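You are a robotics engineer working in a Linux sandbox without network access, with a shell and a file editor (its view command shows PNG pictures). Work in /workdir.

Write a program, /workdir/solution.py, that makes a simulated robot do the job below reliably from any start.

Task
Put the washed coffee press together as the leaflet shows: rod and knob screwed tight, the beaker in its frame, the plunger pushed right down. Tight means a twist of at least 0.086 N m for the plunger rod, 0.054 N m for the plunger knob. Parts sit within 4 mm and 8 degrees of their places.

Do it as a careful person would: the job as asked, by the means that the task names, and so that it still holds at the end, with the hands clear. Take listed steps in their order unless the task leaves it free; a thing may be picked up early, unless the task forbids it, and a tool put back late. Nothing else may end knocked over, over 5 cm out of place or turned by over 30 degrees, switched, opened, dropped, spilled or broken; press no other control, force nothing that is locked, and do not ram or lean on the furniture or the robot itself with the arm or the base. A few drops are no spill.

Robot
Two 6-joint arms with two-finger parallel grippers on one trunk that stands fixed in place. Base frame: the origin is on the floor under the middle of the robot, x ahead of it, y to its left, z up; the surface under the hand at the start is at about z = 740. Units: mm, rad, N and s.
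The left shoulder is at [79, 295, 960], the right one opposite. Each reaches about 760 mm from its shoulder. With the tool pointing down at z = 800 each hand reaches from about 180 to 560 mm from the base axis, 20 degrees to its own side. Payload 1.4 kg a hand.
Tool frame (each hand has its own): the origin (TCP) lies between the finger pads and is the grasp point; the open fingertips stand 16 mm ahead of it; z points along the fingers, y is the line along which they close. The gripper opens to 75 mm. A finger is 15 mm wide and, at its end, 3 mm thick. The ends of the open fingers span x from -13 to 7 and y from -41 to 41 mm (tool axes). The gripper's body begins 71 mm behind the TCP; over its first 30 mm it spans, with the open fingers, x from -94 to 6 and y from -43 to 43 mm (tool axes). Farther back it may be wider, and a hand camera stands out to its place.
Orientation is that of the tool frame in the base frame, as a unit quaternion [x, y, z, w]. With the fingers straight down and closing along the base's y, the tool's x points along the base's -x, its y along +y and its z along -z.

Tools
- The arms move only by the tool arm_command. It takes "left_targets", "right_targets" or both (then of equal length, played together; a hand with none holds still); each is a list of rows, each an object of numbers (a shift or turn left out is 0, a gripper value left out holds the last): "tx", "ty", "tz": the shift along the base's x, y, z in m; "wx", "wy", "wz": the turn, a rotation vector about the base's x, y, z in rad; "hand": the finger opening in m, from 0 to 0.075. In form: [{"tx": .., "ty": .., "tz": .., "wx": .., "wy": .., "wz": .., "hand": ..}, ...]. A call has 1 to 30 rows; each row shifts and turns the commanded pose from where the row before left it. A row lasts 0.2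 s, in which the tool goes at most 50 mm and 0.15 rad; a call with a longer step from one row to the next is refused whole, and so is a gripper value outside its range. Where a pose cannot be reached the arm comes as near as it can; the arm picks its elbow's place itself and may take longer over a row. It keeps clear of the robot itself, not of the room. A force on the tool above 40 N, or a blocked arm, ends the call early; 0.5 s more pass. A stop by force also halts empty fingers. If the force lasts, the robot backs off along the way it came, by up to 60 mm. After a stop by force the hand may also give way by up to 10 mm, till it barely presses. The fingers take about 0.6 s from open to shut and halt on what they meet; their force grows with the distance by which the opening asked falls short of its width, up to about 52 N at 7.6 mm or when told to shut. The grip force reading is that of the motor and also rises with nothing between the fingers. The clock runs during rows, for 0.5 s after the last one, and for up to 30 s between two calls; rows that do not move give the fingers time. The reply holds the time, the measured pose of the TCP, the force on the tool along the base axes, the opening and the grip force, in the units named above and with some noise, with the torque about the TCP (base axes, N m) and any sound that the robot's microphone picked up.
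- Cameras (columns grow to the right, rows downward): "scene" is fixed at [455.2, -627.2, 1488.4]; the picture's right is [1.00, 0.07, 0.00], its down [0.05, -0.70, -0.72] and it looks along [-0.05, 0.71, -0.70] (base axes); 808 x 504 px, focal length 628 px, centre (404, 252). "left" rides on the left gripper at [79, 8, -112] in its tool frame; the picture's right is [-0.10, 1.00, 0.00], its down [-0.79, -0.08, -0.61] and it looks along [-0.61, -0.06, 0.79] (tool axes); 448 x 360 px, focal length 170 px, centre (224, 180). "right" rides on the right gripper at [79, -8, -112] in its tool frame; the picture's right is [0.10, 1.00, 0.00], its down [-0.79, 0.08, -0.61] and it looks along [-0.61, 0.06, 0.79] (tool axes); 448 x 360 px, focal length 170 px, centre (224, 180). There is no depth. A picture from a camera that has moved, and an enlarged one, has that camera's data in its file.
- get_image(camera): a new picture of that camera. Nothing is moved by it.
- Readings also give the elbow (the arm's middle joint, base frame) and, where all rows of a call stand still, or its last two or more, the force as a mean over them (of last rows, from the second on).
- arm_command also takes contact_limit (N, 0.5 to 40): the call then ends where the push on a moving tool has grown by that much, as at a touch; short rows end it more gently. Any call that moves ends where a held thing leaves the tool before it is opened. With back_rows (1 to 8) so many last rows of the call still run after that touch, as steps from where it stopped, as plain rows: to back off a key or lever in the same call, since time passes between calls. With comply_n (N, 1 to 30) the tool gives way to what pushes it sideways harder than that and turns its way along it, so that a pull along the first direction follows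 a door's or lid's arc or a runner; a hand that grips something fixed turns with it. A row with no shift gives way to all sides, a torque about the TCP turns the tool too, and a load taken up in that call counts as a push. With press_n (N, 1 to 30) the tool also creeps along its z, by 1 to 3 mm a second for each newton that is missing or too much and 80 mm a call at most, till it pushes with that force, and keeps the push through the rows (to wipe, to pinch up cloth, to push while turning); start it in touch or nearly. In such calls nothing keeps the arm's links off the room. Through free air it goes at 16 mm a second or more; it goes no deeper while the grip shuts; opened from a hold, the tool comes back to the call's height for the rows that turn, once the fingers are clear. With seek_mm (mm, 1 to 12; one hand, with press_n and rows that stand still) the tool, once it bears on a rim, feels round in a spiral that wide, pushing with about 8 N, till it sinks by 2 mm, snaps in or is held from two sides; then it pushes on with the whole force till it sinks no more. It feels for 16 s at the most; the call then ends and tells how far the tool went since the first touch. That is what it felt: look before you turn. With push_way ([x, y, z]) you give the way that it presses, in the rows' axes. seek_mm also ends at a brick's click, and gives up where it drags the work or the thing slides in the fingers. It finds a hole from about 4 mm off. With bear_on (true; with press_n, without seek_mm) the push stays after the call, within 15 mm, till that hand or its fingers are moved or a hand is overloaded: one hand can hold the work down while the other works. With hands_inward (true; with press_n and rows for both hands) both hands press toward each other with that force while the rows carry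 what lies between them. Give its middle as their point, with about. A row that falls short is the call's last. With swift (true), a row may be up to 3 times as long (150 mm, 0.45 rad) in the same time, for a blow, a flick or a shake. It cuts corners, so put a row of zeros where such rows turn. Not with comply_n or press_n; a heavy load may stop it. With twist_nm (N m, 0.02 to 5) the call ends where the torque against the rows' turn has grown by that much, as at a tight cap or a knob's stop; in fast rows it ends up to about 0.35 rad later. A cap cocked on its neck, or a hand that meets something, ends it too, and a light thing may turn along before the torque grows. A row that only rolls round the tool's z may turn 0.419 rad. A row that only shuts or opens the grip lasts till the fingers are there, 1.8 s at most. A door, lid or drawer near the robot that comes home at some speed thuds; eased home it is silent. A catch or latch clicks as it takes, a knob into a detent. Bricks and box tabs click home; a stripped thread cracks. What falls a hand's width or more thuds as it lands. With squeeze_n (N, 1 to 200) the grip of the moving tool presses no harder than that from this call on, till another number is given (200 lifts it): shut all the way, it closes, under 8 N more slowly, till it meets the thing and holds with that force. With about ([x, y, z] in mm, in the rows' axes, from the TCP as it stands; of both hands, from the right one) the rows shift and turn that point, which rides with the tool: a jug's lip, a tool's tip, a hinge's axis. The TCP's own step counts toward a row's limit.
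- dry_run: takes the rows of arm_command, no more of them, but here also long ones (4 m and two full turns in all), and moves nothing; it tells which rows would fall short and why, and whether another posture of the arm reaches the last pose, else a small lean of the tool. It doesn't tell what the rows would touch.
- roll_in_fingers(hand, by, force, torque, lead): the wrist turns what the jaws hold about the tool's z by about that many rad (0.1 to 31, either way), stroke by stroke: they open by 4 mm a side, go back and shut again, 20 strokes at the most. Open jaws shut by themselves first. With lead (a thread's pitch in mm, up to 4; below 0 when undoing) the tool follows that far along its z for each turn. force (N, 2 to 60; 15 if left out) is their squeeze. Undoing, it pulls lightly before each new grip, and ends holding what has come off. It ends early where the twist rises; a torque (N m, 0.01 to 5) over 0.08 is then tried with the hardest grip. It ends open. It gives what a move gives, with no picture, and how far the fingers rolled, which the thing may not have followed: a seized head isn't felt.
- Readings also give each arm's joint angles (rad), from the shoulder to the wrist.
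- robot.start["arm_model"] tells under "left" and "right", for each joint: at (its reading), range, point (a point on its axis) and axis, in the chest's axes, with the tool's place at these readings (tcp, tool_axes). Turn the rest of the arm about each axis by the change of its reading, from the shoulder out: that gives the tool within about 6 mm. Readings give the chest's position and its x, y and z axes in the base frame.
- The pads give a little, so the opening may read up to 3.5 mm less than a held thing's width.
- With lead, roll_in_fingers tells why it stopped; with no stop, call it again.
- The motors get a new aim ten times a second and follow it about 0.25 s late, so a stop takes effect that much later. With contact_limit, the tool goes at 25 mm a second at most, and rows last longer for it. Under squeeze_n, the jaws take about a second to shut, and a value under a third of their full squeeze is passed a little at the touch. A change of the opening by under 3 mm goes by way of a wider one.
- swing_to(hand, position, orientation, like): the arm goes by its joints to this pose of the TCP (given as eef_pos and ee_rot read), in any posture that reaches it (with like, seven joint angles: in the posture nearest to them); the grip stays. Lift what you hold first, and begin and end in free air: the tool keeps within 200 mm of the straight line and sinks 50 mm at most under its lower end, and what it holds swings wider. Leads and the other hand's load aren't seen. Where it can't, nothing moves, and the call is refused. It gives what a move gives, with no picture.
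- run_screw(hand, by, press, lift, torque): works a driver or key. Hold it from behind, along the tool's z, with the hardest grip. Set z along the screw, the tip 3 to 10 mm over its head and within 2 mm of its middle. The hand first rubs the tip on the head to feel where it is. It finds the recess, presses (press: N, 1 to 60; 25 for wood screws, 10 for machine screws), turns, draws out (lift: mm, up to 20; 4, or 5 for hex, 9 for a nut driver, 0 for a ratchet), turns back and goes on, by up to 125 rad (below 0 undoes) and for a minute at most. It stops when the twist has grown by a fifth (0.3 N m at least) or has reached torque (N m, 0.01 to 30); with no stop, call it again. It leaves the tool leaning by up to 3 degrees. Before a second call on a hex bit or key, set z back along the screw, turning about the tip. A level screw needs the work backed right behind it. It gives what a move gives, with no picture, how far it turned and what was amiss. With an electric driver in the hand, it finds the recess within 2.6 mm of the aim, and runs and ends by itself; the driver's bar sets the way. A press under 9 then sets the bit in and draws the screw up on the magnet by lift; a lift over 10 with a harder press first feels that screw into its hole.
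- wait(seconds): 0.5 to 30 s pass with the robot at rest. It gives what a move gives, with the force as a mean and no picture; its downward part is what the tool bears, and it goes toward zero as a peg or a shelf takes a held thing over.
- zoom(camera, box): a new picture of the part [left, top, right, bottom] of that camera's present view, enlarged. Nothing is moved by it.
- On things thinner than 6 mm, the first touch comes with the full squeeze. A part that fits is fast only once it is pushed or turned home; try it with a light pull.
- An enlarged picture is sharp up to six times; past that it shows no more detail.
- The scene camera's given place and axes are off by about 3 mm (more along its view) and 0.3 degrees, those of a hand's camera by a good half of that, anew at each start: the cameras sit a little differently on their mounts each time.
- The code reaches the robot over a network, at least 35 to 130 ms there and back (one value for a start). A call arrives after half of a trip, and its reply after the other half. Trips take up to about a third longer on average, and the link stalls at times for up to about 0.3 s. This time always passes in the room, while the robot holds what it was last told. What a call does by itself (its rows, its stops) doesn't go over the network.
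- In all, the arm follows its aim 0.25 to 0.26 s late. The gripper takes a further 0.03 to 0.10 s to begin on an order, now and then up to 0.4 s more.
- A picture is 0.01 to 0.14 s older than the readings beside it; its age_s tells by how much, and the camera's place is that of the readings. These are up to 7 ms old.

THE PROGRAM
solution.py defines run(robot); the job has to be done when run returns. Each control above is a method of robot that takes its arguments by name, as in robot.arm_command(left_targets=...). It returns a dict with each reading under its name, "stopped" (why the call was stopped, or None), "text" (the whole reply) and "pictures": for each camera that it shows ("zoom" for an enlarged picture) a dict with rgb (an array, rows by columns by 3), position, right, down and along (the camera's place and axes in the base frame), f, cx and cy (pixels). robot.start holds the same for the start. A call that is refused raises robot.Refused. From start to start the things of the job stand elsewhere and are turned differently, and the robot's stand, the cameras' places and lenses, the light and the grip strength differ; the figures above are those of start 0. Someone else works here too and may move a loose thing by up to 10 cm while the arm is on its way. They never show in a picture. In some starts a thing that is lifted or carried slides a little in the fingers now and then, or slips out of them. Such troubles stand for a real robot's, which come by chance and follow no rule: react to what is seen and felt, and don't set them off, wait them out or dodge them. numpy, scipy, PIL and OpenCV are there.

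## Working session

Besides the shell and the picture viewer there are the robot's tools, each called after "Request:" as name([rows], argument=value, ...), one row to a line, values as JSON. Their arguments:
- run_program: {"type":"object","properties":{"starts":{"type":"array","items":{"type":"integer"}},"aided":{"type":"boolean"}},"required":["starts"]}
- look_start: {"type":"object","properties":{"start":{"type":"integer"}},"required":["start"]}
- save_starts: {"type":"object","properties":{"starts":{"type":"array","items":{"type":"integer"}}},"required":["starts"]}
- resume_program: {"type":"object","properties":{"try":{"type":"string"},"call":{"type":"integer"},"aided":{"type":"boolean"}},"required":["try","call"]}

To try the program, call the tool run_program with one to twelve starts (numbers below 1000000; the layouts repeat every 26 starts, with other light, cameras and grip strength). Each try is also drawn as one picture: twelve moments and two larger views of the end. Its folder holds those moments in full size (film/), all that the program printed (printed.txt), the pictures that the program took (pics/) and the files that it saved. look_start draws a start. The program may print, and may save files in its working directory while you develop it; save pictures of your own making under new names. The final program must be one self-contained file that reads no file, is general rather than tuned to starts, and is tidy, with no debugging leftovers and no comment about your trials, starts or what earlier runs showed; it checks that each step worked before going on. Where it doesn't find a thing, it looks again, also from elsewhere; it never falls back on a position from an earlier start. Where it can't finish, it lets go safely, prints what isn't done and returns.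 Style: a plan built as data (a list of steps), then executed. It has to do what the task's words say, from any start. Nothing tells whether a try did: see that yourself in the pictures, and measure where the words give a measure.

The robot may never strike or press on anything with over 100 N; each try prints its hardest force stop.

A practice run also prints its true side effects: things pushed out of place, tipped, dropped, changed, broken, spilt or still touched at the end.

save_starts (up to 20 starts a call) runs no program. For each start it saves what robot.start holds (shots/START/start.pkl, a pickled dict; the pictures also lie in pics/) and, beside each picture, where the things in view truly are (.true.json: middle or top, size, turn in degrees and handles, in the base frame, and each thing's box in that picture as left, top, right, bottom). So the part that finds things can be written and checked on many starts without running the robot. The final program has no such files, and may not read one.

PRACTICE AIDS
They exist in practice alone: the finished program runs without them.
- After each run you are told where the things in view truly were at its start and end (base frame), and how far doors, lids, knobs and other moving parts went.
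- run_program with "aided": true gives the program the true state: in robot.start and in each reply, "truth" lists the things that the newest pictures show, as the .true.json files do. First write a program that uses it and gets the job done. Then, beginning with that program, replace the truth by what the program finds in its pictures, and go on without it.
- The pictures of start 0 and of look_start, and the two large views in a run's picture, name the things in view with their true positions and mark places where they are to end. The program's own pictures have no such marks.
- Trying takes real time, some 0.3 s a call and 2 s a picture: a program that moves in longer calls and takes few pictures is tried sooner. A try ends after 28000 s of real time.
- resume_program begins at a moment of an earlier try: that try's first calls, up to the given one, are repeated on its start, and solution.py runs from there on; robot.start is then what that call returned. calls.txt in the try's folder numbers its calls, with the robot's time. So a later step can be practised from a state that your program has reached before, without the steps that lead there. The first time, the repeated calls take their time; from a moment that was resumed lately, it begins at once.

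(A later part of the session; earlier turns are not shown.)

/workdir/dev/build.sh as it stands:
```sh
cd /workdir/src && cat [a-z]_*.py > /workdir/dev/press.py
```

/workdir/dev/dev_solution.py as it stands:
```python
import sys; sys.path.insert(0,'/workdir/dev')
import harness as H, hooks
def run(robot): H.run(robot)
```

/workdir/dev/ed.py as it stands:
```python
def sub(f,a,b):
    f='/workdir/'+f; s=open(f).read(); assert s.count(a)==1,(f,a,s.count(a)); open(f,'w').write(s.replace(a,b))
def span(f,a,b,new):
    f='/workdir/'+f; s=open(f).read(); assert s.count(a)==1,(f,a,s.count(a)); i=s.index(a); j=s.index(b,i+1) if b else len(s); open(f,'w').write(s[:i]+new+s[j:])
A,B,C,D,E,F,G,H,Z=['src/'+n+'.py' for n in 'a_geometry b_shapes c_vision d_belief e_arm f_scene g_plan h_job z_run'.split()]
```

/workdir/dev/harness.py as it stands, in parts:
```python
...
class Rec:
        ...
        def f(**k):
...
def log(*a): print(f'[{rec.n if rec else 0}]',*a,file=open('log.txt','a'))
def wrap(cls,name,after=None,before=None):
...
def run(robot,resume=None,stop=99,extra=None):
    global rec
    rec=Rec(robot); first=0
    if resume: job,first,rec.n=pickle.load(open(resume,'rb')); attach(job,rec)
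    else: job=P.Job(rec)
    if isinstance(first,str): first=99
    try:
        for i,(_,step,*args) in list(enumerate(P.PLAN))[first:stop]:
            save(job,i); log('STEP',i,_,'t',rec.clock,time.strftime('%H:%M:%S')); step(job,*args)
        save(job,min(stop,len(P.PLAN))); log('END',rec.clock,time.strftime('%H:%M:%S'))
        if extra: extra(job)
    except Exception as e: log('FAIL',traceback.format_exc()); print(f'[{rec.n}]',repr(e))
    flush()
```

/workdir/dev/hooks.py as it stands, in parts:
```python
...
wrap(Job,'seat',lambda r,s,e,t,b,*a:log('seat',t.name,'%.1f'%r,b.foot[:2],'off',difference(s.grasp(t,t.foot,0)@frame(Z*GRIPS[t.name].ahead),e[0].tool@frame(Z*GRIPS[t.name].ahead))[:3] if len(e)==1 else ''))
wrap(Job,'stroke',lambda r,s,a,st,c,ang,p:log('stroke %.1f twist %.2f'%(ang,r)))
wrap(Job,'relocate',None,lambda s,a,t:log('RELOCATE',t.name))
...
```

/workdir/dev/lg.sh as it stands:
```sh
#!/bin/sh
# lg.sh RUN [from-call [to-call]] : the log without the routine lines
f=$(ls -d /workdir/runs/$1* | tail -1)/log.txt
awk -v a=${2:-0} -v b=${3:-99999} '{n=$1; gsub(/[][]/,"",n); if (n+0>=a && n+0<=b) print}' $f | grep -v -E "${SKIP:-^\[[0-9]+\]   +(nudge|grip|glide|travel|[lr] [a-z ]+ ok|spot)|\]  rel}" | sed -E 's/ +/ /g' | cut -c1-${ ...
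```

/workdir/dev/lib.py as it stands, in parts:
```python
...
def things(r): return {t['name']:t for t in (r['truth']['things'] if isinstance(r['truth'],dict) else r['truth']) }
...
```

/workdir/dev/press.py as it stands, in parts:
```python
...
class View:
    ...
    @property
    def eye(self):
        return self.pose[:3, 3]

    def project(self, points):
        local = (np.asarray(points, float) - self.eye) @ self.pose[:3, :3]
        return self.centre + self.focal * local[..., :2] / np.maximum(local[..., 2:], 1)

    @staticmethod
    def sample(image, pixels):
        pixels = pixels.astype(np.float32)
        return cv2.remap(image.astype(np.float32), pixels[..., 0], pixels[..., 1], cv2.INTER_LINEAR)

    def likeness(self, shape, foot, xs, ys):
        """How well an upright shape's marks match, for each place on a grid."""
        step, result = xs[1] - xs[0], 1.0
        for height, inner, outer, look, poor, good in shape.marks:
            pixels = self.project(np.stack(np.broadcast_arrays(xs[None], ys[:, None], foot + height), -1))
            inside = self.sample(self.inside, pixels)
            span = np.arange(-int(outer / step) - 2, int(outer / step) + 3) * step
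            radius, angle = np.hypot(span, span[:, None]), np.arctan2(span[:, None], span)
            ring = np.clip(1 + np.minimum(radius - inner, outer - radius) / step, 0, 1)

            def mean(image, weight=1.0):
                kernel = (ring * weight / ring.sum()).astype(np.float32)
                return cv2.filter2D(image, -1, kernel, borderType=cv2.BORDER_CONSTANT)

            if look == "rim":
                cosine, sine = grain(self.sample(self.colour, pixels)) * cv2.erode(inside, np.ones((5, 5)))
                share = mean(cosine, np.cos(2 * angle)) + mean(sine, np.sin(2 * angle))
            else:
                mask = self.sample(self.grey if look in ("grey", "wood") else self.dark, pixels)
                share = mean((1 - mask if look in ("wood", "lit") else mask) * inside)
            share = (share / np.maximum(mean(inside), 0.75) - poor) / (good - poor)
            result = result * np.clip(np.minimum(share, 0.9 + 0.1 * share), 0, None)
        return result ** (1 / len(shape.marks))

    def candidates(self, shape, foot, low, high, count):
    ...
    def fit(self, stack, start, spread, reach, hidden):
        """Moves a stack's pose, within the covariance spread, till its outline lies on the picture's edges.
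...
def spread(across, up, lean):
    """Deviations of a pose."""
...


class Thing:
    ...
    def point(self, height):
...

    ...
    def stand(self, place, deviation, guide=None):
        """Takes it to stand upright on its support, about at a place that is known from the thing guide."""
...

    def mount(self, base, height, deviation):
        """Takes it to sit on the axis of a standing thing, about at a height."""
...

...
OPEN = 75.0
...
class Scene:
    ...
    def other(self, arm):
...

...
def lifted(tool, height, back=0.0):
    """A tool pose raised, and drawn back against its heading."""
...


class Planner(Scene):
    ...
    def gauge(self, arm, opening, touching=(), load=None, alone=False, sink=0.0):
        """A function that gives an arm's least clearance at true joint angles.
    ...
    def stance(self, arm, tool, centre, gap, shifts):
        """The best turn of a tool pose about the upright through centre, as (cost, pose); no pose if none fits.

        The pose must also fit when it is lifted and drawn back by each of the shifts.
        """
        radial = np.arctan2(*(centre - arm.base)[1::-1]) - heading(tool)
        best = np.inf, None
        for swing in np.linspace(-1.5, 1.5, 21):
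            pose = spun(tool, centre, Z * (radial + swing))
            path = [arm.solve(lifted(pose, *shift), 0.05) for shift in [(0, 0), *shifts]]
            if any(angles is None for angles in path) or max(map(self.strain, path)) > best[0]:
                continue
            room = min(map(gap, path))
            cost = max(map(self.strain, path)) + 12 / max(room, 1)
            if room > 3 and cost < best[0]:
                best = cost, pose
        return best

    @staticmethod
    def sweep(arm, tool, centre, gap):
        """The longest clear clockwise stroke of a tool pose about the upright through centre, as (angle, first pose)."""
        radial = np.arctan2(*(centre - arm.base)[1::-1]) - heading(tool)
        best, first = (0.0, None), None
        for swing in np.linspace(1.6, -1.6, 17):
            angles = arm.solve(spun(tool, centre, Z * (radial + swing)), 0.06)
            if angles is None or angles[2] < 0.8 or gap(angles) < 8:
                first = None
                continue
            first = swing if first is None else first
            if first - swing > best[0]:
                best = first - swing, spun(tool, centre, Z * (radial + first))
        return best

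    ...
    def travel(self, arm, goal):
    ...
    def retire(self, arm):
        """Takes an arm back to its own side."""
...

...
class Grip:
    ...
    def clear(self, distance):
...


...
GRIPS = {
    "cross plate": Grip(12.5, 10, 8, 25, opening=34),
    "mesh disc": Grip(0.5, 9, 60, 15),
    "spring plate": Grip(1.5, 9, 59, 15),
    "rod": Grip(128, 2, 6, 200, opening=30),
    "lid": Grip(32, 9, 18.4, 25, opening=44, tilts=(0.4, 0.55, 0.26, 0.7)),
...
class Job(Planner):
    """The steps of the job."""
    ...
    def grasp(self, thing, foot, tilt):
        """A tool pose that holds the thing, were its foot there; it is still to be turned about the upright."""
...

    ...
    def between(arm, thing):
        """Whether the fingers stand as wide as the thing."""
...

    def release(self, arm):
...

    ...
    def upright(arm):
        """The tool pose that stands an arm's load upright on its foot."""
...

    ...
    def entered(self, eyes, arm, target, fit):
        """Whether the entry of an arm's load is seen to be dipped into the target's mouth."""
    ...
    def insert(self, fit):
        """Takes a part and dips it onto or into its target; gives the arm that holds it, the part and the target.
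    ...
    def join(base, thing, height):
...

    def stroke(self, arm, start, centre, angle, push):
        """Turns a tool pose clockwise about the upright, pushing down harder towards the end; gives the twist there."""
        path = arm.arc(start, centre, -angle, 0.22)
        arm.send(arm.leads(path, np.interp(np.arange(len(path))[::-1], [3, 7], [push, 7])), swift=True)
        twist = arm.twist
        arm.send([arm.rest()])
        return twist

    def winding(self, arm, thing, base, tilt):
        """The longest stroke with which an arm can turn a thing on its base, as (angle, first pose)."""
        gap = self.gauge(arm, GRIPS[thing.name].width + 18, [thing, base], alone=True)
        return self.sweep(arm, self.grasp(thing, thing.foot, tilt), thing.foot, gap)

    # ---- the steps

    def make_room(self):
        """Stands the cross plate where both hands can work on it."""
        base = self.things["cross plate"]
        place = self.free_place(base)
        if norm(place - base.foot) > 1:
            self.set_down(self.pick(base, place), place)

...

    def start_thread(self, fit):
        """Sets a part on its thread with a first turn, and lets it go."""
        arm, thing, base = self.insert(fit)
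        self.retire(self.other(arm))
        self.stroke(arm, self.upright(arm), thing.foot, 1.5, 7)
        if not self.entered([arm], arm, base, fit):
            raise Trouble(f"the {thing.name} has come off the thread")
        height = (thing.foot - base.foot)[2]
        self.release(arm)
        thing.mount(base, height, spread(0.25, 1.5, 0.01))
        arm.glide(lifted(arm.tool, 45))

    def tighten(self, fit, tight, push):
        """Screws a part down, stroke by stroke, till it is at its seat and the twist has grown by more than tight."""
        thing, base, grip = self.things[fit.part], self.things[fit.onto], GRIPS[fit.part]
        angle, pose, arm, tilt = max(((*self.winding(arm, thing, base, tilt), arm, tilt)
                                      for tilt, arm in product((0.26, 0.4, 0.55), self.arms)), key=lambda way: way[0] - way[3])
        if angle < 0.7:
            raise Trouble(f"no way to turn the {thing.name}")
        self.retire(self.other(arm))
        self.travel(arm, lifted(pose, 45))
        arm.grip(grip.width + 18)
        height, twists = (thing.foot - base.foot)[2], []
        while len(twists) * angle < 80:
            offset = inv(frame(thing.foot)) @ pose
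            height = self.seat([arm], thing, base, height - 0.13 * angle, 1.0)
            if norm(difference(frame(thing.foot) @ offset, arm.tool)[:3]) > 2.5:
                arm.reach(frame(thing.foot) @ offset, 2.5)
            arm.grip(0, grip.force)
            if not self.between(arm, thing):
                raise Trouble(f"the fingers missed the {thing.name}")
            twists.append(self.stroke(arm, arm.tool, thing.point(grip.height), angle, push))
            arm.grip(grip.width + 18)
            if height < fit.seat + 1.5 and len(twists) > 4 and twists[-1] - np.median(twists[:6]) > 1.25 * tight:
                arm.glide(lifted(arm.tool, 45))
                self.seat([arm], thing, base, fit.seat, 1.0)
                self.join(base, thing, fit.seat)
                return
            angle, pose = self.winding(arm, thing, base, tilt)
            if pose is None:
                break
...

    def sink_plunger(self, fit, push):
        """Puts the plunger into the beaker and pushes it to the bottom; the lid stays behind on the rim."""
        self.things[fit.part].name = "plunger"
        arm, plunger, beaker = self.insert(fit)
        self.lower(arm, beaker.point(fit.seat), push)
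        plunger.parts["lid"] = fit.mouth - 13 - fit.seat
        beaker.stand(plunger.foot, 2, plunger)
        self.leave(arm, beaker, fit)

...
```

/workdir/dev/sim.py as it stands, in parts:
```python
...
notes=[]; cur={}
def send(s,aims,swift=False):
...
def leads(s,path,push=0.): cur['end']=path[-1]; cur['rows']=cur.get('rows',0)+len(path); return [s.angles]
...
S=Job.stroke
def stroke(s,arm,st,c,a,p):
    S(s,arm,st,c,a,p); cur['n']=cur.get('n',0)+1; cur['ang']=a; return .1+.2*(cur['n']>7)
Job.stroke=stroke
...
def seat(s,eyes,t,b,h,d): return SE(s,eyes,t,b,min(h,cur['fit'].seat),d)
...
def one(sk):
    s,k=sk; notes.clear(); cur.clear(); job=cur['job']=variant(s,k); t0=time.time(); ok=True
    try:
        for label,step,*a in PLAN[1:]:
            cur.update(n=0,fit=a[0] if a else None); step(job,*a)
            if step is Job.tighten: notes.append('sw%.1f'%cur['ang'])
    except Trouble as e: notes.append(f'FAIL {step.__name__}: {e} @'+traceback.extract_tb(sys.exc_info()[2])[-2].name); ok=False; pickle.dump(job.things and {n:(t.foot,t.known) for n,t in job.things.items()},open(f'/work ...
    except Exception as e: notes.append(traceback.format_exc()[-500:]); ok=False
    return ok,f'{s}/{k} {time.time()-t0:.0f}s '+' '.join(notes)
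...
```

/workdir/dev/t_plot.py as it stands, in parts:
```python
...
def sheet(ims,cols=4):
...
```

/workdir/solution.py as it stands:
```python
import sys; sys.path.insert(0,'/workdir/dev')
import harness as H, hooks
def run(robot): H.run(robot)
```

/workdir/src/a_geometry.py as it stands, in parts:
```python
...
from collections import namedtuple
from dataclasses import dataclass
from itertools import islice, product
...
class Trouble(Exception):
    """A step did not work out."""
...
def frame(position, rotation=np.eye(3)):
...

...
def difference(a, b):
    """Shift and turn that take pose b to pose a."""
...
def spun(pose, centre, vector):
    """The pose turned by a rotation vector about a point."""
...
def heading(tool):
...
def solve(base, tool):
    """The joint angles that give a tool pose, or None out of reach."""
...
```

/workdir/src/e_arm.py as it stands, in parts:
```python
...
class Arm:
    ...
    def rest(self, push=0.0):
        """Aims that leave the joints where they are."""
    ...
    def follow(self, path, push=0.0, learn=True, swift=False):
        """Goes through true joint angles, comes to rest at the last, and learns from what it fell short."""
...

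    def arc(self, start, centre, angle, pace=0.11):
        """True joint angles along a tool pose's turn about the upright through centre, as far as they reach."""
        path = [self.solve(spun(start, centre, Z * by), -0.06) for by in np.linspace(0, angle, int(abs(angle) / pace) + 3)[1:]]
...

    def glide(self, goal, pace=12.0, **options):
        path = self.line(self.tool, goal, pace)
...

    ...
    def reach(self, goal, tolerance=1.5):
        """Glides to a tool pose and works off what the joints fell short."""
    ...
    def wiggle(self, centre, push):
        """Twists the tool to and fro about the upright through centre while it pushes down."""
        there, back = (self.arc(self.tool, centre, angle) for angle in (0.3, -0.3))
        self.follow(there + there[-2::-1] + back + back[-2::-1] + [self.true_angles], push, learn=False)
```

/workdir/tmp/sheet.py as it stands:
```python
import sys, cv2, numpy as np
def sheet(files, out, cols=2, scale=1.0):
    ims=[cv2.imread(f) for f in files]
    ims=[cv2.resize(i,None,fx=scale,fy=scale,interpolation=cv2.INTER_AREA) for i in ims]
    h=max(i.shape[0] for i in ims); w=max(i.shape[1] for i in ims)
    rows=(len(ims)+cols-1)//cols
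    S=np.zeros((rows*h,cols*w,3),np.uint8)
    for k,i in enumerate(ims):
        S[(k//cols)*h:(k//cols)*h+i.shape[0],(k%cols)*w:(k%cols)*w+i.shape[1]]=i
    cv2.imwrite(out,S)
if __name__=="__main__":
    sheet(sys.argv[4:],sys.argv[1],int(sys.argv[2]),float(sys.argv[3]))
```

```bash
cd /workdir/dev; python3 - <<'E'
from ed import *
span(E,'    def arc(self','    def glide','''    def swing(self, tool, centre):
        """How far to the left of the way from the shoulder to centre a tool pose heads."""
        return (heading(tool) - np.arctan2(*(centre - self.base)[1::-1]) + np.pi) % (2 * np.pi) - np.pi

    def swung(self, tool, centre, swing):
        """A tool pose turned to a swing, about the upright through centre."""
        return spun(tool, centre, Z * (swing - self.swing(tool, centre)))

    def arc(self, tool, centre, *swings, pace=0.22):
        """True joint angles that take a tool pose from the present swing through others, as far as they reach."""
        ends = [self.swing(self.tool, centre), *swings]
        path = [self.solve(self.swung(tool, centre, swing), -0.06) for first, last in zip(ends, ends[1:])
                for swing in np.linspace(first, last, int(abs(last - first) / pace) + 3)[1:]]
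        return [angles for angles in path if angles is not None] or [self.true_angles]

''')
span(E,'        there, back = (self.arc','\n\n','''        now = self.swing(self.tool, centre)
        self.follow(self.arc(self.tool, centre, now + 0.3, now - 0.3, now, pace=0.11), push, learn=False)''')
sub(G,'''        radial = np.arctan2(*(centre - arm.base)[1::-1]) - heading(tool)
        best = np.inf, None
''','''        best = np.inf, None
''')
sub(G,"pose = spun(tool, centre, Z * (radial + swing))","pose = arm.swung(tool, centre, swing)")
span(G,'    def sweep(','    @staticmethod\n    def raised','''    def sweep(arm, tool, centre, gap, swing):
        """The swings, leftmost and rightmost, to which a tool pose can turn from a swing and keep clear."""
        ends = []
        for step in (0.2, -0.2):
            end = swing
            while abs(end + step) < 1.65:
                angles = arm.solve(arm.swung(tool, centre, end + step), 0.06)
                if angles is None or angles[2] < 0.8 or gap(angles) < 8:
                    break
                end += step
            ends.append(end)
        return ends

''')
span(H,'    def stroke(self','    # ---- the steps','''    @staticmethod
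    def stroke(arm, path, push):
        """Turns through true joint angles, pushing down harder towards the end; gives the twist there."""
        arm.send(arm.leads(path, np.interp(np.arange(len(path))[::-1], [3, 7], [push, 7])), swift=True)
        twist = arm.twist
        arm.send([arm.rest()])
        return twist

    def choose_winding(self, thing, base):
        """The arm and tool pose that turn a thing on its base with the longest strokes."""
        best = 0.0, None, None
        for tilt, arm in product((0.26, 0.4, 0.55, 0.7), self.arms):
            gap = self.gauge(arm, GRIPS[thing.name].width + 18, [thing, base], alone=True)
            pose = self.stance(arm, self.grasp(thing, thing.foot, tilt), thing.foot, gap, [(45, 0)])[1]
            if pose is not None:
                angle = np.ptp(self.sweep(arm, pose, thing.foot, gap, arm.swing(pose, thing.foot)))
                best = max(best, (angle - tilt + 0.3 * (norm(arm.tool[:3, 3] - pose[:3, 3]) < 80), arm, pose), key=lambda way: way[0])
        if best[1] is None:
            raise Trouble(f"no way to turn the {thing.name}")
        return best[1:]

''')
span(H,'    def start_thread(self','    def sink_plunger','''    def start_thread(self, fit):
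        """Sets a part on its thread, turns it back and then forward as far as the hand can, and lets it go."""
        arm, thing, base = self.insert(fit)
        self.retire(self.other(arm))
        tool, centre, middle = self.upright(arm), thing.foot, arm.swing(arm.tool, thing.foot)
        first, last = self.sweep(arm, tool, centre, self.gauge(arm, arm.opening + 18, [thing, base]), middle)
        arm.follow(arm.arc(tool, centre, min(first, last + 2.4)), 3, learn=False)
        self.stroke(arm, arm.arc(tool, centre, last), 7)
        if not self.entered([arm], arm, base, fit):
            raise Trouble(f"the {thing.name} has come off the thread")
        height = (thing.foot - base.foot)[2]
        self.release(arm)
        thing.mount(base, height, spread(0.25, 1.5, 0.01))
        arm.follow(arm.arc(self.grasp(thing, thing.foot, np.arccos(-tool[2, 2])), thing.foot, middle))
        arm.glide(lifted(arm.tool, 40))

    def tighten(self, fit, tight, push):
        """Screws a part down, stroke by stroke, till it is at its seat and the twist has grown by more than tight."""
        thing, base, grip = self.things[fit.part], self.things[fit.onto], GRIPS[fit.part]
        arm, pose = self.choose_winding(thing, base)
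        offset, middle = inv(frame(thing.foot)) @ pose, arm.swing(pose, thing.foot)
        self.retire(self.other(arm))
        self.travel(arm, lifted(pose, 40))
        arm.grip(grip.width + 18)
        height, twists, turned = self.seat([arm], thing, base, (thing.foot - base.foot)[2], 1.0), [], 0.0
        arm.glide(frame(thing.foot) @ offset)
        while turned < 80 and len(twists) < 70:
            first, last = self.sweep(arm, frame(thing.foot) @ offset, thing.foot, self.gauge(arm, arm.opening, [thing, base]), middle)
            arm.follow(arm.arc(frame(thing.foot) @ offset, thing.foot, first), swift=True)
            height = self.seat([arm], thing, base, height, 1.0)
            pose = arm.swung(frame(thing.foot) @ offset, thing.foot, first)
            if norm(difference(pose, arm.tool)[:3]) > 2.5:
                arm.reach(pose, 2.5)
            arm.grip(0, grip.force)
            if not self.between(arm, thing):
                raise Trouble(f"the fingers missed the {thing.name}")
            twists.append(self.stroke(arm, arm.arc(arm.tool, thing.point(grip.height), last), push))
            turned += first - last
            arm.grip(grip.width + 18)
            if height < fit.seat + 1.5 and len(twists) > 4 and twists[-1] - np.median(twists[:6]) > 1.25 * tight:
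                arm.follow(arm.arc(frame(thing.foot) @ offset, thing.foot, middle), swift=True)
                arm.glide(lifted(arm.tool, 40))
                self.seat([arm], thing, base, fit.seat, 1.0)
                self.join(base, thing, fit.seat)
                return
        raise Trouble(f"the {thing.name} does not get tight")

''')
sub('dev/sim.py',"def stroke(s,arm,st,c,a,p):\n    S(s,arm,st,c,a,p); cur['n']=cur.get('n',0)+1; cur['ang']=a;","def stroke(s,arm,path,p):\n    a=abs(path[0]-path[-1])[5]; S(arm,path,p); cur['n']=cur.get('n',0)+1; cur['ang']=a;")
sub('dev/sim.py',"cur['n']>7","cur['n']>4")
sub('dev/sim.py',"notes.append('sw%.1f'%cur['ang'])","notes.append('sw%.1f'%cur['ang'])\n            if step is Job.make_room: notes.append(str([int(norm((job.things['cross plate'].foot-a.base)[:2])) for a in job.arms]))")
sub('dev/hooks.py',"wrap(Job,'stroke',lambda r,s,a,st,c,ang,p:log('stroke %.1f twist %.2f'%(ang,r)))","""_st=Job.stroke
def stroke(s,a,path,p):
    r=_st(a,path,p); log('stroke %.1f twist %.2f'%(abs(path[0]-path[-1])[5],r)); return r
Job.stroke=stroke""")
E
cd ..; sh dev/build.sh; time python3 dev/sim.py '[0]'
```

```text
0/0 17s cr:l0.26 [462, 413] me:r0.26 sp:r0.40 ro:l0.26 sw3.0 li:r0.55 kn:r0.26 sw3.0 pl:r1.25 be:r1.27
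1/0 17s [381, 389] me:l0.26 sp:l0.40 ro:l0.55 sw3.0 li:r0.55 kn:r0.26 sw3.0 pl:r0.55 be:r1.15
2/0 18s cr:r0.26 [479, 300] me:r0.26 sp:r0.40 ro:l0.55 sw3.0 li:r0.55 kn:r0.26 sw3.0 pl:r0.55 be:r1.15
3/0 15s [415, 425] me:l0.26 sp:l0.55 ro:l0.55 sw3.0 li:l0.55 kn:r0.26 sw3.0 pl:r0.70 be:r1.15
4/0 16s [443, 415] me:l0.26 sp:l0.55 ro:l0.26 sw3.0 li:r0.55 kn:r0.26 sw3.0 pl:r0.55 be:r1.15
5/0 16s cr:r0.26 [433, 326] me:l0.26 sp:l0.40 ro:l0.40 sw3.0 li:r0.55 kn:r0.26 sw3.0 pl:r0.55 be:l1.27
6/0 16s cr:r0.26 [445, 355] me:r0.26 sp:l0.40 ro:l0.40 sw3.0 li:r0.55 kn:r0.26 sw3.0 pl:r0.55 be:l1.27
7/0 16s cr:l0.55 [368, 466] me:l0.26 sp:l0.55 ro:l0.40 sw3.0 li:r0.55 kn:l0.26 sw3.0 pl:r0.55 be:r1.15
8/0 14s cr:l0.26 [469, 464] me:l0.26 sp:l0.40 ro:l0.55 sw3.0 li:l0.70 kn:l0.55 sw3.0 pl:r0.55 be:r1.15
9/0 21s cr:r0.26 [497, 297] me:r0.26 sp:r0.40 ro:l0.55 sw3.0 li:l0.55 kn:r0.26 sw3.0 pl:r0.55 be:l1.15
10/0 15s cr:l0.26 [440, 445] me:l0.26 sp:l0.40 ro:l0.70 sw3.0 li:r0.55 kn:r0.26 sw3.0 pl:r0.70 be:l1.15
11/0 15s cr:r0.26 [372, 437] me:l0.26 sp:l0.40 ro:l0.26 sw3.0 li:r0.55 kn:r0.26 sw3.0 pl:r0.55 be:l1.15
12/0 14s cr:l0.26 [438, 360] me:l0.26 sp:l0.40 ro:l0.40 sw3.0 li:l0.55 kn:l0.26 sw3.0 pl:r0.90 be:r1.15
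13 of 13
real	1m48.090s
user	3m27.385s
sys	0m0.426s
```

```bash
cd /workdir/dev; python3 - <<'E'
from ed import *
s=open('/workdir/'+H).read().rstrip()+'''

    # ---- when a step goes wrong

    def recover(self):
        """Opens an empty hand, notes what has been lost, and takes both hands up a little."""
        for arm in self.arms:
            with suppress(Trouble, self.robot.Refused):
                arm.send([arm.rest()])
                if arm.held and not self.between(arm, arm.held):
                    arm.held.stand(arm.held.foot, 30)
                    arm.held = None
                if not arm.held:
                    arm.grip(min(arm.opening + 18, OPEN))
                if arm.held or self.gauge(arm, arm.opening)(arm.true_angles) < 10:
                    arm.glide(lifted(arm.tool, 20), 6)

    def attempt(self, step, arguments):
        """Does a step, anew if it goes wrong; gives what was wrong the last time if it never works."""
        for _ in range(4):
            try:
                return step(self, *arguments)
            except (Trouble, self.robot.Refused) as trouble:
                reason = str(trouble)
                self.recover()
        return reason


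'''
open('/workdir/'+H,'w').write(s)
sub(A,"from dataclasses","from contextlib import suppress\nfrom dataclasses")
sub('dev/harness.py',"time.strftime('%H:%M:%S')); step(job,*args)","time.strftime('%H:%M:%S')); why=job.attempt(step,args)\n            if why: raise P.Trouble(why)")
open('hooks.py','a').write('''wrap(Job,'recover',None,lambda s:log('RECOVER',repr(sys.exc_info()[1]),[f.name for f in traceback.extract_tb(sys.exc_info()[2])][1:]))
''')
E
cd ..; sh dev/build.sh; cp dev/dev_solution.py solution.py
```

```text
(no output)
```

Request:
run_program(starts=[4,5,9,12])

```text
start 4: the program ran to its end; ended at 503 s after 218 calls; force stops 0; side effects: none; picture: runs/030_start4/film.png
truly, at the start (base frame, mm): cross plate middle [367.0, -20.0, 749.0], turned -124.0 degrees; mesh disc middle [320.0, 136.0, 759.0], turned -90.0 degrees; spring plate middle [415.0, 135.0, 760.0], turned -90.0 degrees; press lid middle [350.0, -143.0, 759.0], turned -54.0 degrees; glass beaker middle [491.0, -142.0, 799.0], turned 106.0 degrees; press frame middle [513.0, 12.0, 793.0], turned 31.0 degrees; plunger rod middle [495.0, 135.0, 822.0], turned 180.0 degrees; plunger knob middle [397.0, -231.0, 752.0], turned -162.0 degrees; drying board middle [400.0, 135.0, 749.0], turned -90.0 degrees; pizza box lid flap middle [435.0, 378.0, 741.0], turned to 0.0 degrees (shut 90.0, open 0.0); tea towel middle [387.0, -407.0, 757.0]
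truly, at the end (base frame, mm): cross plate middle [367.0, -19.0, 749.0], turned -124.0 degrees; mesh disc middle [360.0, -71.0, 742.0], turned -149.0 degrees; spring plate middle [415.0, 135.0, 760.0], turned -90.0 degrees; press lid middle [350.0, -143.0, 759.0], turned -54.0 degrees; glass beaker middle [491.0, -142.0, 799.0], turned 106.0 degrees; press frame middle [513.0, 12.0, 793.0], turned 31.0 degrees; plunger rod middle [495.0, 135.0, 822.0], turned 180.0 degrees; plunger knob middle [397.0, -231.0, 752.0], turned -162.0 degrees; drying board middle [400.0, 135.0, 749.0], turned -90.0 degrees; tea towel middle [387.0, -407.0, 757.0]; pizza box lid flap middle [435.0, 378.0, 741.0], turned to 0.0 degrees (shut 90.0, open 0.0); pizza box right lid wing middle [326.0, 488.0, 741.0], turned to 0.0 degrees (shut 90.0, open 0.0); yellow napkin middle [627.0, -411.0, 755.0]
truly, parts that move: pizza box lid flap turns from 90 (shut) to 0 (open) degrees: 0 at the start, 0 to 0 on the way, 0 at the end; pizza box right lid wing turns from 90 (shut) to 0 (open) degrees: 0 at the start, 0 to 0 on the way, 0 at the end; pizza box lid turns from 90 (shut) to 0 (open) degrees: 0 at the start, 0 to 0 on the way, 0 at the end; pizza box right back ear turns from 90 (shut) to 0 (open) degrees: 0 at the start, 0 to 0 on the way, 0 at the end; pizza box left lid wing turns from 90 (shut) to 0 (open) degrees: 0 at the start, 0 to 0 on the way, 0 at the end; pizza box back wall turns from 90 (shut) to 0 (open) degrees: -0 at the start, -0 to -0 on the way, -0 at the end
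[218] Trouble('could not take the mesh disc')

start 5: the program ran to its end; ended at 644 s after 344 calls; force stops 0; side effects: press lid is still touched; picture: runs/030_start5/film.png
truly, at the start (base frame, mm): cross plate middle [378.0, -125.0, 749.0], turned -112.0 degrees; mesh disc middle [351.0, 108.0, 759.0], turned -97.0 degrees; spring plate middle [445.0, 96.0, 760.0], turned -97.0 degrees; press lid middle [550.0, -265.0, 759.0], turned -90.0 degrees; glass beaker middle [425.0, -286.0, 799.0], turned -107.0 degrees; press frame middle [501.0, -120.0, 793.0], turned -109.0 degrees; plunger rod middle [525.0, 85.0, 822.0], turned 173.0 degrees; plunger knob middle [282.0, -234.0, 752.0], turned -18.0 degrees; tea towel middle [386.0, -507.0, 757.0]; drying board middle [431.0, 97.0, 749.0], turned -97.0 degrees; pizza box lid flap middle [435.0, 277.0, 741.0], turned to 0.0 degrees (shut 90.0, open 0.0); pizza box right lid wing middle [326.0, 387.0, 741.0], turned to 0.0 degrees (shut 90.0, open 0.0); pizza box lid middle [435.0, 391.0, 741.0], turned to 0.0 degrees (shut 90.0, open 0.0)
truly, at the end (base frame, mm): cross plate middle [288.0, -69.0, 749.0], turned 168.0 degrees; mesh disc middle [288.0, -69.0, 743.0], turned 124.0 degrees; spring plate middle [289.0, -69.0, 745.0], turned 118.0 degrees; press lid middle [288.0, -69.0, 945.0], turned -17.0 degrees; glass beaker middle [425.0, -286.0, 799.0], turned -107.0 degrees; press frame middle [501.0, -120.0, 793.0], turned -109.0 degrees; plunger rod middle [288.0, -69.0, 821.0], turned 56.0 degrees; plunger knob middle [282.0, -234.0, 752.0], turned -18.0 degrees; drying board middle [430.0, 97.0, 749.0], turned -97.0 degrees; pizza box lid flap middle [435.0, 277.0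, 741.0], turned to 0.0 degrees (shut 90.0, open 0.0)
truly, parts that move: pizza box lid flap turns from 90 (shut) to 0 (open) degrees: 0 at the start, 0 to 0 on the way, 0 at the end; pizza box right lid wing turns from 90 (shut) to 0 (open) degrees: 0 at the start, 0 to 0 on the way, 0 at the end; pizza box lid turns from 90 (shut) to 0 (open) degrees: 0 at the start, 0 to 0 on the way, 0 at the end; pizza box left lid wing turns from 90 (shut) to 0 (open) degrees: 0 at the start, 0 to 0 on the way, 0 at the end; pizza box right back ear turns from 90 (shut) to 0 (open) degrees: 0 at the start, 0 to 0 on the way, 0 at the end; pizza box back wall turns from 90 (shut) to 0 (open) degrees: -0 at the start, -0 to -0 on the way, -0 at the end; pizza box right side turns from 90 (shut) to 0 (open) degrees: 0 at the start, 0 to 0 on the way, 0 at the end; pizza box left back ear turns from 90 (shut) to 0 (open) degrees: 0 at the start, 0 to 0 on the way, 0 at the end
[344] Trouble('lost sight of the lid or the cross plate')

start 9: the program ran to its end; ended at 608 s after 321 calls; force stops 0; side effects: press lid is still touched; picture: runs/030_start9/film.png
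truly, at the start (base frame, mm): cross plate middle [497.0, -71.0, 749.0], turned -103.0 degrees; mesh disc middle [356.0, 34.0, 759.0], turned -81.0 degrees; spring plate middle [450.0, 49.0, 760.0], turned -81.0 degrees; press lid middle [381.0, -90.0, 759.0], turned -64.0 degrees; glass beaker middle [309.0, -273.0, 799.0], turned -98.0 degrees; press frame middle [462.0, -249.0, 793.0], turned 116.0 degrees; plunger rod middle [529.0, 61.0, 822.0], turned -171.0 degrees; plunger knob middle [408.0, -371.0, 752.0], turned 105.0 degrees; drying board middle [435.0, 47.0, 749.0], turned -81.0 degrees; pizza box lid flap middle [435.0, 227.0, 741.0], turned to 0.0 degrees (shut 90.0, open 0.0); pizza box right lid wing middle [326.0, 337.0, 741.0], turned to 0.0 degrees (shut 90.0, open 0.0); pizza box lid middle [435.0, 341.0, 741.0], turned to 0.0 degrees (shut 90.0, open 0.0); tea towel middle [386.0, -557.0, 757.0]
truly, at the end (base frame, mm): cross plate middle [298.0, -127.0, 749.0], turned 150.0 degrees; mesh disc middle [298.0, -127.0, 743.0], turned 168.0 degrees; spring plate middle [298.0, -126.0, 745.0], turned 177.0 degrees; press lid middle [297.0, -125.0, 932.0], turned -66.0 degrees; glass beaker middle [309.0, -273.0, 799.0], turned -98.0 degrees; press frame middle [462.0, -249.0, 793.0], turned 116.0 degrees; plunger rod middle [298.0, -127.0, 821.0], turned 55.0 degrees; plunger knob middle [408.0, -371.0, 752.0], turned 105.0 degrees; drying board middle [436.0, 48.0, 749.0], turned -81.0 degrees; pizza box lid flap middle [435.0, 227.0, 741.0], turned to 0.0 degrees (shut 90.0, open 0.0)
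truly, parts that move: pizza box lid flap turns from 90 (shut) to 0 (open) degrees: 0 at the start, 0 to 0 on the way, 0 at the end; pizza box right lid wing turns from 90 (shut) to 0 (open) degrees: 0 at the start, 0 to 0 on the way, 0 at the end; pizza box lid turns from 90 (shut) to 0 (open) degrees: 0 at the start, 0 to 0 on the way, 0 at the end; pizza box left lid wing turns from 90 (shut) to 0 (open) degrees: 0 at the start, 0 to 0 on the way, 0 at the end; pizza box right back ear turns from 90 (shut) to 0 (open) degrees: 0 at the start, 0 to 0 on the way, 0 at the end; pizza box back wall turns from 90 (shut) to 0 (open) degrees: -0 at the start, -0 to -0 on the way, -0 at the end; pizza box right side turns from 90 (shut) to 0 (open) degrees: 0 at the start, 0 to 0 on the way, 0 at the end; pizza box left back ear turns from 90 (shut) to 0 (open) degrees: 0 at the start, 0 to 0 on the way, 0 at the end
[321] Trouble('lost sight of the lid or the cross plate')

start 12: the program ran to its end; ended at 501 s after 284 calls; force stops 0; side effects: none; picture: runs/030_start12/film.png
truly, at the start (base frame, mm): cross plate middle [445.0, -4.0, 749.0], turned -100.0 degrees; mesh disc middle [401.0, 264.0, 759.0], turned -95.0 degrees; spring plate middle [495.0, 255.0, 760.0], turned -95.0 degrees; press lid middle [372.0, 103.0, 759.0], turned 150.0 degrees; glass beaker middle [612.0, -94.0, 799.0], turned 126.0 degrees; press frame middle [521.0, 106.0, 793.0], turned -169.0 degrees; plunger rod middle [575.0, 248.0, 822.0], turned 175.0 degrees; plunger knob middle [331.0, -139.0, 752.0], turned -130.0 degrees; drying board middle [481.0, 257.0, 749.0], turned -95.0 degrees; pizza box lid flap middle [485.0, 427.0, 741.0], turned to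 0.0 degrees (shut 90.0, open 0.0); pizza box right lid wing middle [376.0, 537.0, 741.0], turned to 0.0 degrees (shut 90.0, open 0.0); pizza box lid middle [485.0, 541.0, 741.0], turned to 0.0 degrees (shut 90.0, open 0.0); tea towel middle [436.0, -357.0, 757.0]
truly, at the end (base frame, mm): cross plate middle [320.0, -53.0, 749.0], turned -116.0 degrees; mesh disc middle [320.0, -52.0, 743.0], turned -153.0 degrees; spring plate middle [320.0, -52.0, 745.0], turned -145.0 degrees; press lid middle [372.0, 103.0, 759.0], turned 150.0 degrees; glass beaker middle [612.0, -94.0, 799.0], turned 126.0 degrees; press frame middle [521.0, 106.0, 793.0], turned -169.0 degrees; plunger rod middle [575.0, 248.0, 822.0], turned 175.0 degrees; plunger knob middle [331.0, -139.0, 752.0], turned -130.0 degrees; drying board middle [481.0, 257.0, 749.0], turned -95.0 degrees; pizza box lid flap middle [485.0, 427.0, 741.0], turned to 0.0 degrees (shut 90.0, open 0.0); leaflet middle [798.0, 103.0, 873.0], turned -83.0 degrees; tea towel middle [436.0, -357.0, 757.0]; pizza box left lid wing middle [594.0, 537.0, 741.0], turned to 0.0 degrees (shut 90.0, open 0.0); pizza box lid middle [485.0, 541.0, 741.0], turned to 0.0 degrees (shut 90.0, open 0.0); pizza box right lid wing middle [376.0, 537.0, 741.0], turned to 0.0 degrees (shut 90.0, open 0.0)
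truly, parts that move: pizza box lid flap turns from 90 (shut) to 0 (open) degrees: 0 at the start, 0 to 0 on the way, 0 at the end; pizza box right lid wing turns from 90 (shut) to 0 (open) degrees: 0 at the start, 0 to 0 on the way, 0 at the end; pizza box lid turns from 90 (shut) to 0 (open) degrees: 0 at the start, 0 to 0 on the way, 0 at the end; pizza box left lid wing turns from 90 (shut) to 0 (open) degrees: 0 at the start, 0 to 0 on the way, 0 at the end; pizza box right back ear turns from 90 (shut) to 0 (open) degrees: 0 at the start, 0 to 0 on the way, 0 at the end; pizza box back wall turns from 90 (shut) to 0 (open) degrees: -0 at the start, -0 to -0 on the way, -0 at the end; pizza box left back ear turns from 90 (shut) to 0 (open) degrees: 0 at the start, 0 to 0 on the way, 0 at the end
[284] Trouble('could not take the rod')
```

```bash
cd /workdir; dev/lg.sh 030_start4 30 100 | head -40; echo; dev/lg.sh 030_start5 | grep -v -E 'aligned|grasp' | head -80
```

```text
[30] STEP 1 stand the cross plate within reach of both hands t 75.3 20:18:21
[30] STEP 2 lay the mesh disc on the cross plate t 75.3 20:18:21
[30] grasp mesh disc left tilt 0.26 [-32.1 22. 132.2 11.6 -4.4 -16.8]
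[43] STOP stopped in row 19 (left hand): the held thing left the tool; the commanded pose is now the measured one
[43] TEXT heard: thud
[43] RECOVER Trouble('the left arm stopped in row 19 (left hand): the held thing left the tool; the commanded pose is now the measured one') ['stack', 'g', 'insert', 'pre
[47] grasp mesh disc left tilt 0.26 [-45.9 43.2 94.9 27. -0. -0. ]
[51] l mesh d NO q0.41 n100 s-1.0 sd30.2 
[51] RELOCATE mesh disc
[52] grasp mesh disc right tilt 0.26 [ 37.2 35.6 108.5 24.9 -10.1 -42.3]
[57] r mesh d NO q0.68 n110 s4.6 sd4.7 
[57] RELOCATE mesh disc
[62] l rod NO q0.38 n29 s-1.0 sd0.6 
[63] l cross NO - sd0.2 
[63] l lid NO - sd0.2 
[63] l knob NO - sd0.4 
[63] l frame NO q0.30 n29 s-1.0 sd0.2 
[63] l beaker NO - sd0.4 
[63] grasp mesh disc right tilt 0.26 [ 39.6 35.2 109.3 23.1 -8.4 -33.7]
[68] r mesh d NO q0.67 n110 s6.5 sd4.0 
[68] RELOCATE mesh disc
[73] l rod NO q0.39 n33 s-1.0 sd0.5 
[74] l cross NO - sd0.2 
[74] l lid NO - sd0.2 
[74] l knob NO - sd0.4 
[74] l frame NO - sd0.2 
[74] l beaker NO - sd0.4 
[74] grasp mesh disc right tilt 0.26 [ 39.6 35.2 109.3 23.1 -8.4 -33.7]
[79] r mesh d NO q0.68 n110 s6.6 sd3.9 
[79] RELOCATE mesh disc
[84] l rod NO q0.36 n29 s-1.0 sd0.5 
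[85] l cross NO - sd0.2 
[85] l lid NO - sd0.2 
[85] l knob NO - sd0.4 
[85] l frame NO q0.27 n27 s-1.0 sd0.2 
[85] l beaker NO - sd0.3 
[85] grasp mesh disc right tilt 0.26 [ 39.6 35.2 109.4 23.1 -8.4 -33.7]
[90] r mesh d NO q0.67 n110 s6.7 sd4.0 
[90] RELOCATE mesh disc
[96] l cross NO - sd0.2 

[0] STEP 0 find the parts t 0 20:16:40
[40] STEP 1 stand the cross plate within reach of both hands t 103.4 20:18:56
[57] STEP 2 lay the mesh disc on the cross plate t 132.9 20:19:31
[75] r knob NO - sd5.2 
[91] inserted
[95] l cross NO q0.19 n87 s-1.0 sd2.9 
[96] r cross NO q0.17 n76 s-1.0 sd1.3 
[96] seat mesh disc 2.5 [295.4 -68.5] off 
[96] STEP 3 lay the spring plate on the mesh disc t 185.7 20:20:49
[125] r cross NO q0.37 n62 s-1.0 sd2.0 
[126] inserted
[131] seat spring plate 3.2 [293.6 -67.3] off 
[131] STEP 4 set the rod on its thread t 238.9 20:22:06
[180] l cross NO q0.39 n342 s-1.0 sd1.1 
[181] wiggle
[182] r cross NO q0.37 n362 s-1.0 sd2.0 
[183] inserted
[188] stroke 2.3 twist 0.09
[189] l cross NO q0.32 n345 s-1.0 sd3.8 
[193] STEP 5 screw the rod tight t 344.2 20:24:51
[197] l cross NO q0.35 n349 s-1.0 sd3.7 
[197] seat rod 12.5 [291.4 -65.1] off [ 0. -0.7 -39.6]
[200] l cross NO q0.33 n345 s-1.0 sd3.1 
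[200] seat rod 12.4 [290.9 -63.8] off [-0.5 0.8 -0.8]
[203] stroke 3.0 twist 0.07
[206] l cross NO q0.39 n344 s-1.0 sd2.7 
[206] seat rod 12.3 [290.5 -63.9] off [-0.4 -0.8 -0.5]
[209] stroke 3.0 twist 0.06
[212] l cross NO q0.30 n344 s-1.0 sd2.7 
[212] seat rod 12.1 [289.8 -63.3] off [-0.9 0.1 -0.4]
[215] stroke 3.0 twist 0.07
[218] l cross NO q0.42 n344 s-1.0 sd2.7 
[218] seat rod 11.9 [289.5 -63.3] off [-0.8 -0.1 -0.6]
[221] stroke 3.0 twist 0.11
[224] l cross NO q0.40 n345 s-1.0 sd2.7 
[224] seat rod 11.7 [288.9 -63.5] off [-0.7 -0.1 -0.2]
[227] stroke 3.0 twist 0.08
[230] l cross NO q0.42 n345 s-1.0 sd2.7 
[230] seat rod 11.4 [288.5 -64.1] off [-0.5 -0.1 -0.7]
[233] stroke 3.0 twist 0.09
[236] l cross NO q0.43 n347 s-1.0 sd2.7 
[236] seat rod 11.1 [288.3 -64.3] off [-0.8 -0.8 -0.3]
[239] stroke 3.0 twist 0.08
[242] seat rod 10.0 [287.5 -63.9] off [-1.4 0.3 -0.1]
[245] stroke 3.0 twist 0.10
[248] seat rod 9.3 [287.6 -64.4] off [-0.8 -0.2 -1.6]
[251] stroke 3.0 twist 0.14
[254] seat rod 8.6 [287.4 -64.4] off [-0.9 -1.1 0.5]
[257] stroke 3.0 twist 0.06
[260] seat rod 8.1 [287.2 -64.2] off [-0.4 -0.2 -1. ]
[263] stroke 3.0 twist 0.09
[266] seat rod 7.5 [287. -64.4] off [-1. -0.5 0. ]
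[269] stroke 3.0 twist 0.25
[273] l cross NO q0.41 n348 s-1.0 sd2.9 
[273] seat rod 7.2 [289.6 -67.8] off [ 3.9 -4.9 -37.9]
[273] STEP 6 slide the lid onto the rod t 517.8 20:28:19
[291] l cross NO - sd2.7 
[292] r cross NO - sd0.3 
[292] r lid NO q0.35 n120 s-1.0 sd0.3 
[293] l cross NO - sd3.2 
[294] r cross NO - sd3.0 
[294] r lid NO q0.37 n120 s-1.0 sd0.3 
[294] RECOVER Trouble('lost sight of the lid or the cross plate') ['stack', 'g', 'insert', 'g', 'align', 'g', 'watch']
[307] l cross NO q0.24 n67 s-1.0 sd0.7 
[308] r cross NO - sd0.3 
[309] l cross NO q0.24 n63 s-1.0 sd3.0 
[310] r cross NO - sd3.0 
[310] RECOVER Trouble('lost sight of the lid or the cross plate') ['stack', 'g', 'insert', 'g', 'align', 'g', 'watch']
[322] l cross NO - sd2.7 
[323] r cross NO - sd0.3 
[324] l cross NO - sd3.2 
[325] r cross NO q0.19 n49 s-1.0 sd3.0 
[325] RECOVER Trouble('lost sight of the lid or the cross plate') ['stack', 'g', 'insert', 'g', 'align', 'g', 'watch']
[337] l cross NO - sd2.6 
[338] r cross NO - sd0.3 
[339] l cross NO - sd3.2 
[340] r cross NO q0.20 n49 s-1.0 sd3.0 
[340] RECOVER Trouble('lost sight of the lid or the cross plate') ['stack', 'g', 'insert', 'g', 'align', 'g', 'watch']
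[344] FAIL Traceback (most recent call last):
 File "/workdir/dev/harness.py", line 68, in run
```

```bash
cd /workdir; dev/lg.sh 030_start12 | grep -v -E 'aligned' | sed -n '1,200p' | awk 'NR<=34' ; echo; dev/lg.sh 030_start9 | grep -E 'STEP|stroke|RECOV|wiggle|inserted' | cut -c1-70 | tr '\n' ';'; cat dev/sheet.py
```

```text
[0] STEP 0 find the parts t 0 20:16:40
[60] STEP 1 stand the cross plate within reach of both hands t 157.7 20:19:56
[60] grasp cross plate left tilt 0.26 [-38.3 52.8 77.9 34.4 0. -0. ]
[82] STEP 2 lay the mesh disc on the cross plate t 198.7 20:20:46
[82] grasp mesh disc left tilt 0.26 [ -4.9 25.8 126. 13.3 -0. -0. ]
[99] r lid NO - sd1.4 
[111] inserted
[115] l cross NO q0.17 n94 s-1.0 sd2.8 
[116] r cross NO q0.27 n108 s-1.0 sd1.3 
[116] seat mesh disc 2.7 [313.3 -49.5] off 
[116] STEP 3 lay the spring plate on the mesh disc t 247.1 20:21:58
[116] grasp spring plate left tilt 0.40 [ -4.6 36. 109.5 11.6 0. 0. ]
[139] r spring NO q0.42 n144 s-1.0 sd1.1 
[143] r spring NO q0.40 n145 s-1.0 sd0.7 
[146] r cross NO q0.39 n57 s-1.0 sd2.0 
[146] r spring NO q0.37 n130 s-1.0 sd1.2 
[147] inserted
[152] seat spring plate 3.1 [310.3 -46.7] off 
[152] STEP 4 set the rod on its thread t 310.0 20:23:21
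[152] grasp rod left tilt 0.40 [-4.5 42.1 70.8 44.2 0. 0. ]
[157] l rod NO q0.42 n205 s-1.0 sd2.1 
[159] l rod NO q0.42 n206 s-1.0 sd1.6 
[161] grasp rod left tilt 0.40 [-4.5 42.2 70.6 44.3 -0. -0. ]
[167] l rod NO q0.41 n206 s-1.0 sd1.5 
[169] grasp rod left tilt 0.40 [-4.5 42.2 70.6 44.3 -0. 0. ]
[173] l rod NO q0.42 n206 s-1.0 sd1.7 
[173] RELOCATE rod
[174] grasp rod left tilt 0.40 [-4.5 42.2 70.7 44.3 -0. -0. ]
[178] l rod NO q0.41 n206 s-1.0 sd0.9 
[178] RELOCATE rod
[179] grasp rod left tilt 0.40 [-4.5 42.1 70.7 44.2 0. 0. ]
[183] l rod NO q0.41 n206 s-1.0 sd1.0 
[183] RELOCATE rod
[184] RECOVER Trouble('could not take the rod') ['start_thread', 'g', 'insert', 'present', 'pick']

[0] STEP 0 find the parts t 0 20:16:40;[30] STEP 1 stand the cross plate within reach of both hands t 76.8 20;[52] STEP 2 lay the mesh disc on the cross plate t 119.7 20:19:11;[81] inserted;[86] STEP 3 lay the spring plate on the mesh disc t 164.6 20:20:28;[111] inserted;[116] STEP 4 set the rod on its thread t 214.5 20:21:45;[151] wiggle;[153] inserted;[157] stroke 2.1 twist 0.06;[162] STEP 5 screw the rod tight t 304.4 20:24:03;[173] stroke 3.0 twist 0.05;[179] stroke 3.0 twist 0.05;[185] stroke 3.0 twist 0.04;[191] stroke 3.0 twist 0.01;[197] stroke 3.0 twist 0.03;[203] stroke 3.0 twist 0.04;[209] stroke 3.0 twist 0.04;[215] stroke 3.0 twist 0.09;[221] stroke 3.0 twist 0.02;[227] stroke 3.0 twist 0.02;[233] stroke 3.0 twist 0.05;[239] stroke 3.0 twist 0.21;[243] STEP 6 slide the lid onto the rod t 477.9 20:27:26;[270] RECOVER Trouble('lost sight of the lid or the cross plate') ['st;[286] RECOVER Trouble('lost sight of the lid or the cross plate') ['st;[301] RECOVER Trouble('lost sight of the lid or the cross plate') ['st;[317] RECOVER Trouble('lost sight of the lid or the cross plate')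 ['st;import sys,glob,cv2,numpy as np
run=sorted(glob.glob(f'/workdir/runs/{sys.argv[1]}*'))[-1]; cols=int(sys.argv[2]); ims=[]
for a in sys.argv[3:]:
    f=f'{run}/r{int(a[1:]):04d}.png' if a[0]=='r' else f'{run}/v{int(a):04d}.jpg'
    ims.append(cv2.imread(f))
while len(ims)%cols: ims.append(0*ims[0])
cv2.imwrite('/workdir/tmp/a.png',np.vstack([np.hstack(ims[i:i+cols]) for i in range(0,len(ims),cols)]))
```

```bash
cd /workdir; cat > dev/sheet.py <<'E'
import sys,glob,cv2,numpy as np
# sheet.py RUN COLS n rN otherrun:n ...
cols=int(sys.argv[2]); ims=[]; name=sys.argv[1]
for a in sys.argv[3:]:
    if ':' in a: name,a=a.split(':')
    run=sorted(glob.glob(f'/workdir/runs/{name}*'))[-1]
    f=f'{run}/r{int(a[1:]):04d}.png' if a[0]=='r' else f'{run}/v{int(a):04d}.jpg'
    ims.append(cv2.imread(f))
while len(ims)%cols: ims.append(0*ims[0])
cv2.imwrite('/workdir/tmp/a.png',np.vstack([np.hstack(ims[i:i+cols]) for i in range(0,len(ims),cols)]))
E
python3 dev/sheet.py 030_start5 3 200 r200 96 292 r291 288 030_start12:173 r173 030_start4:57
```

```text
(no output)
```

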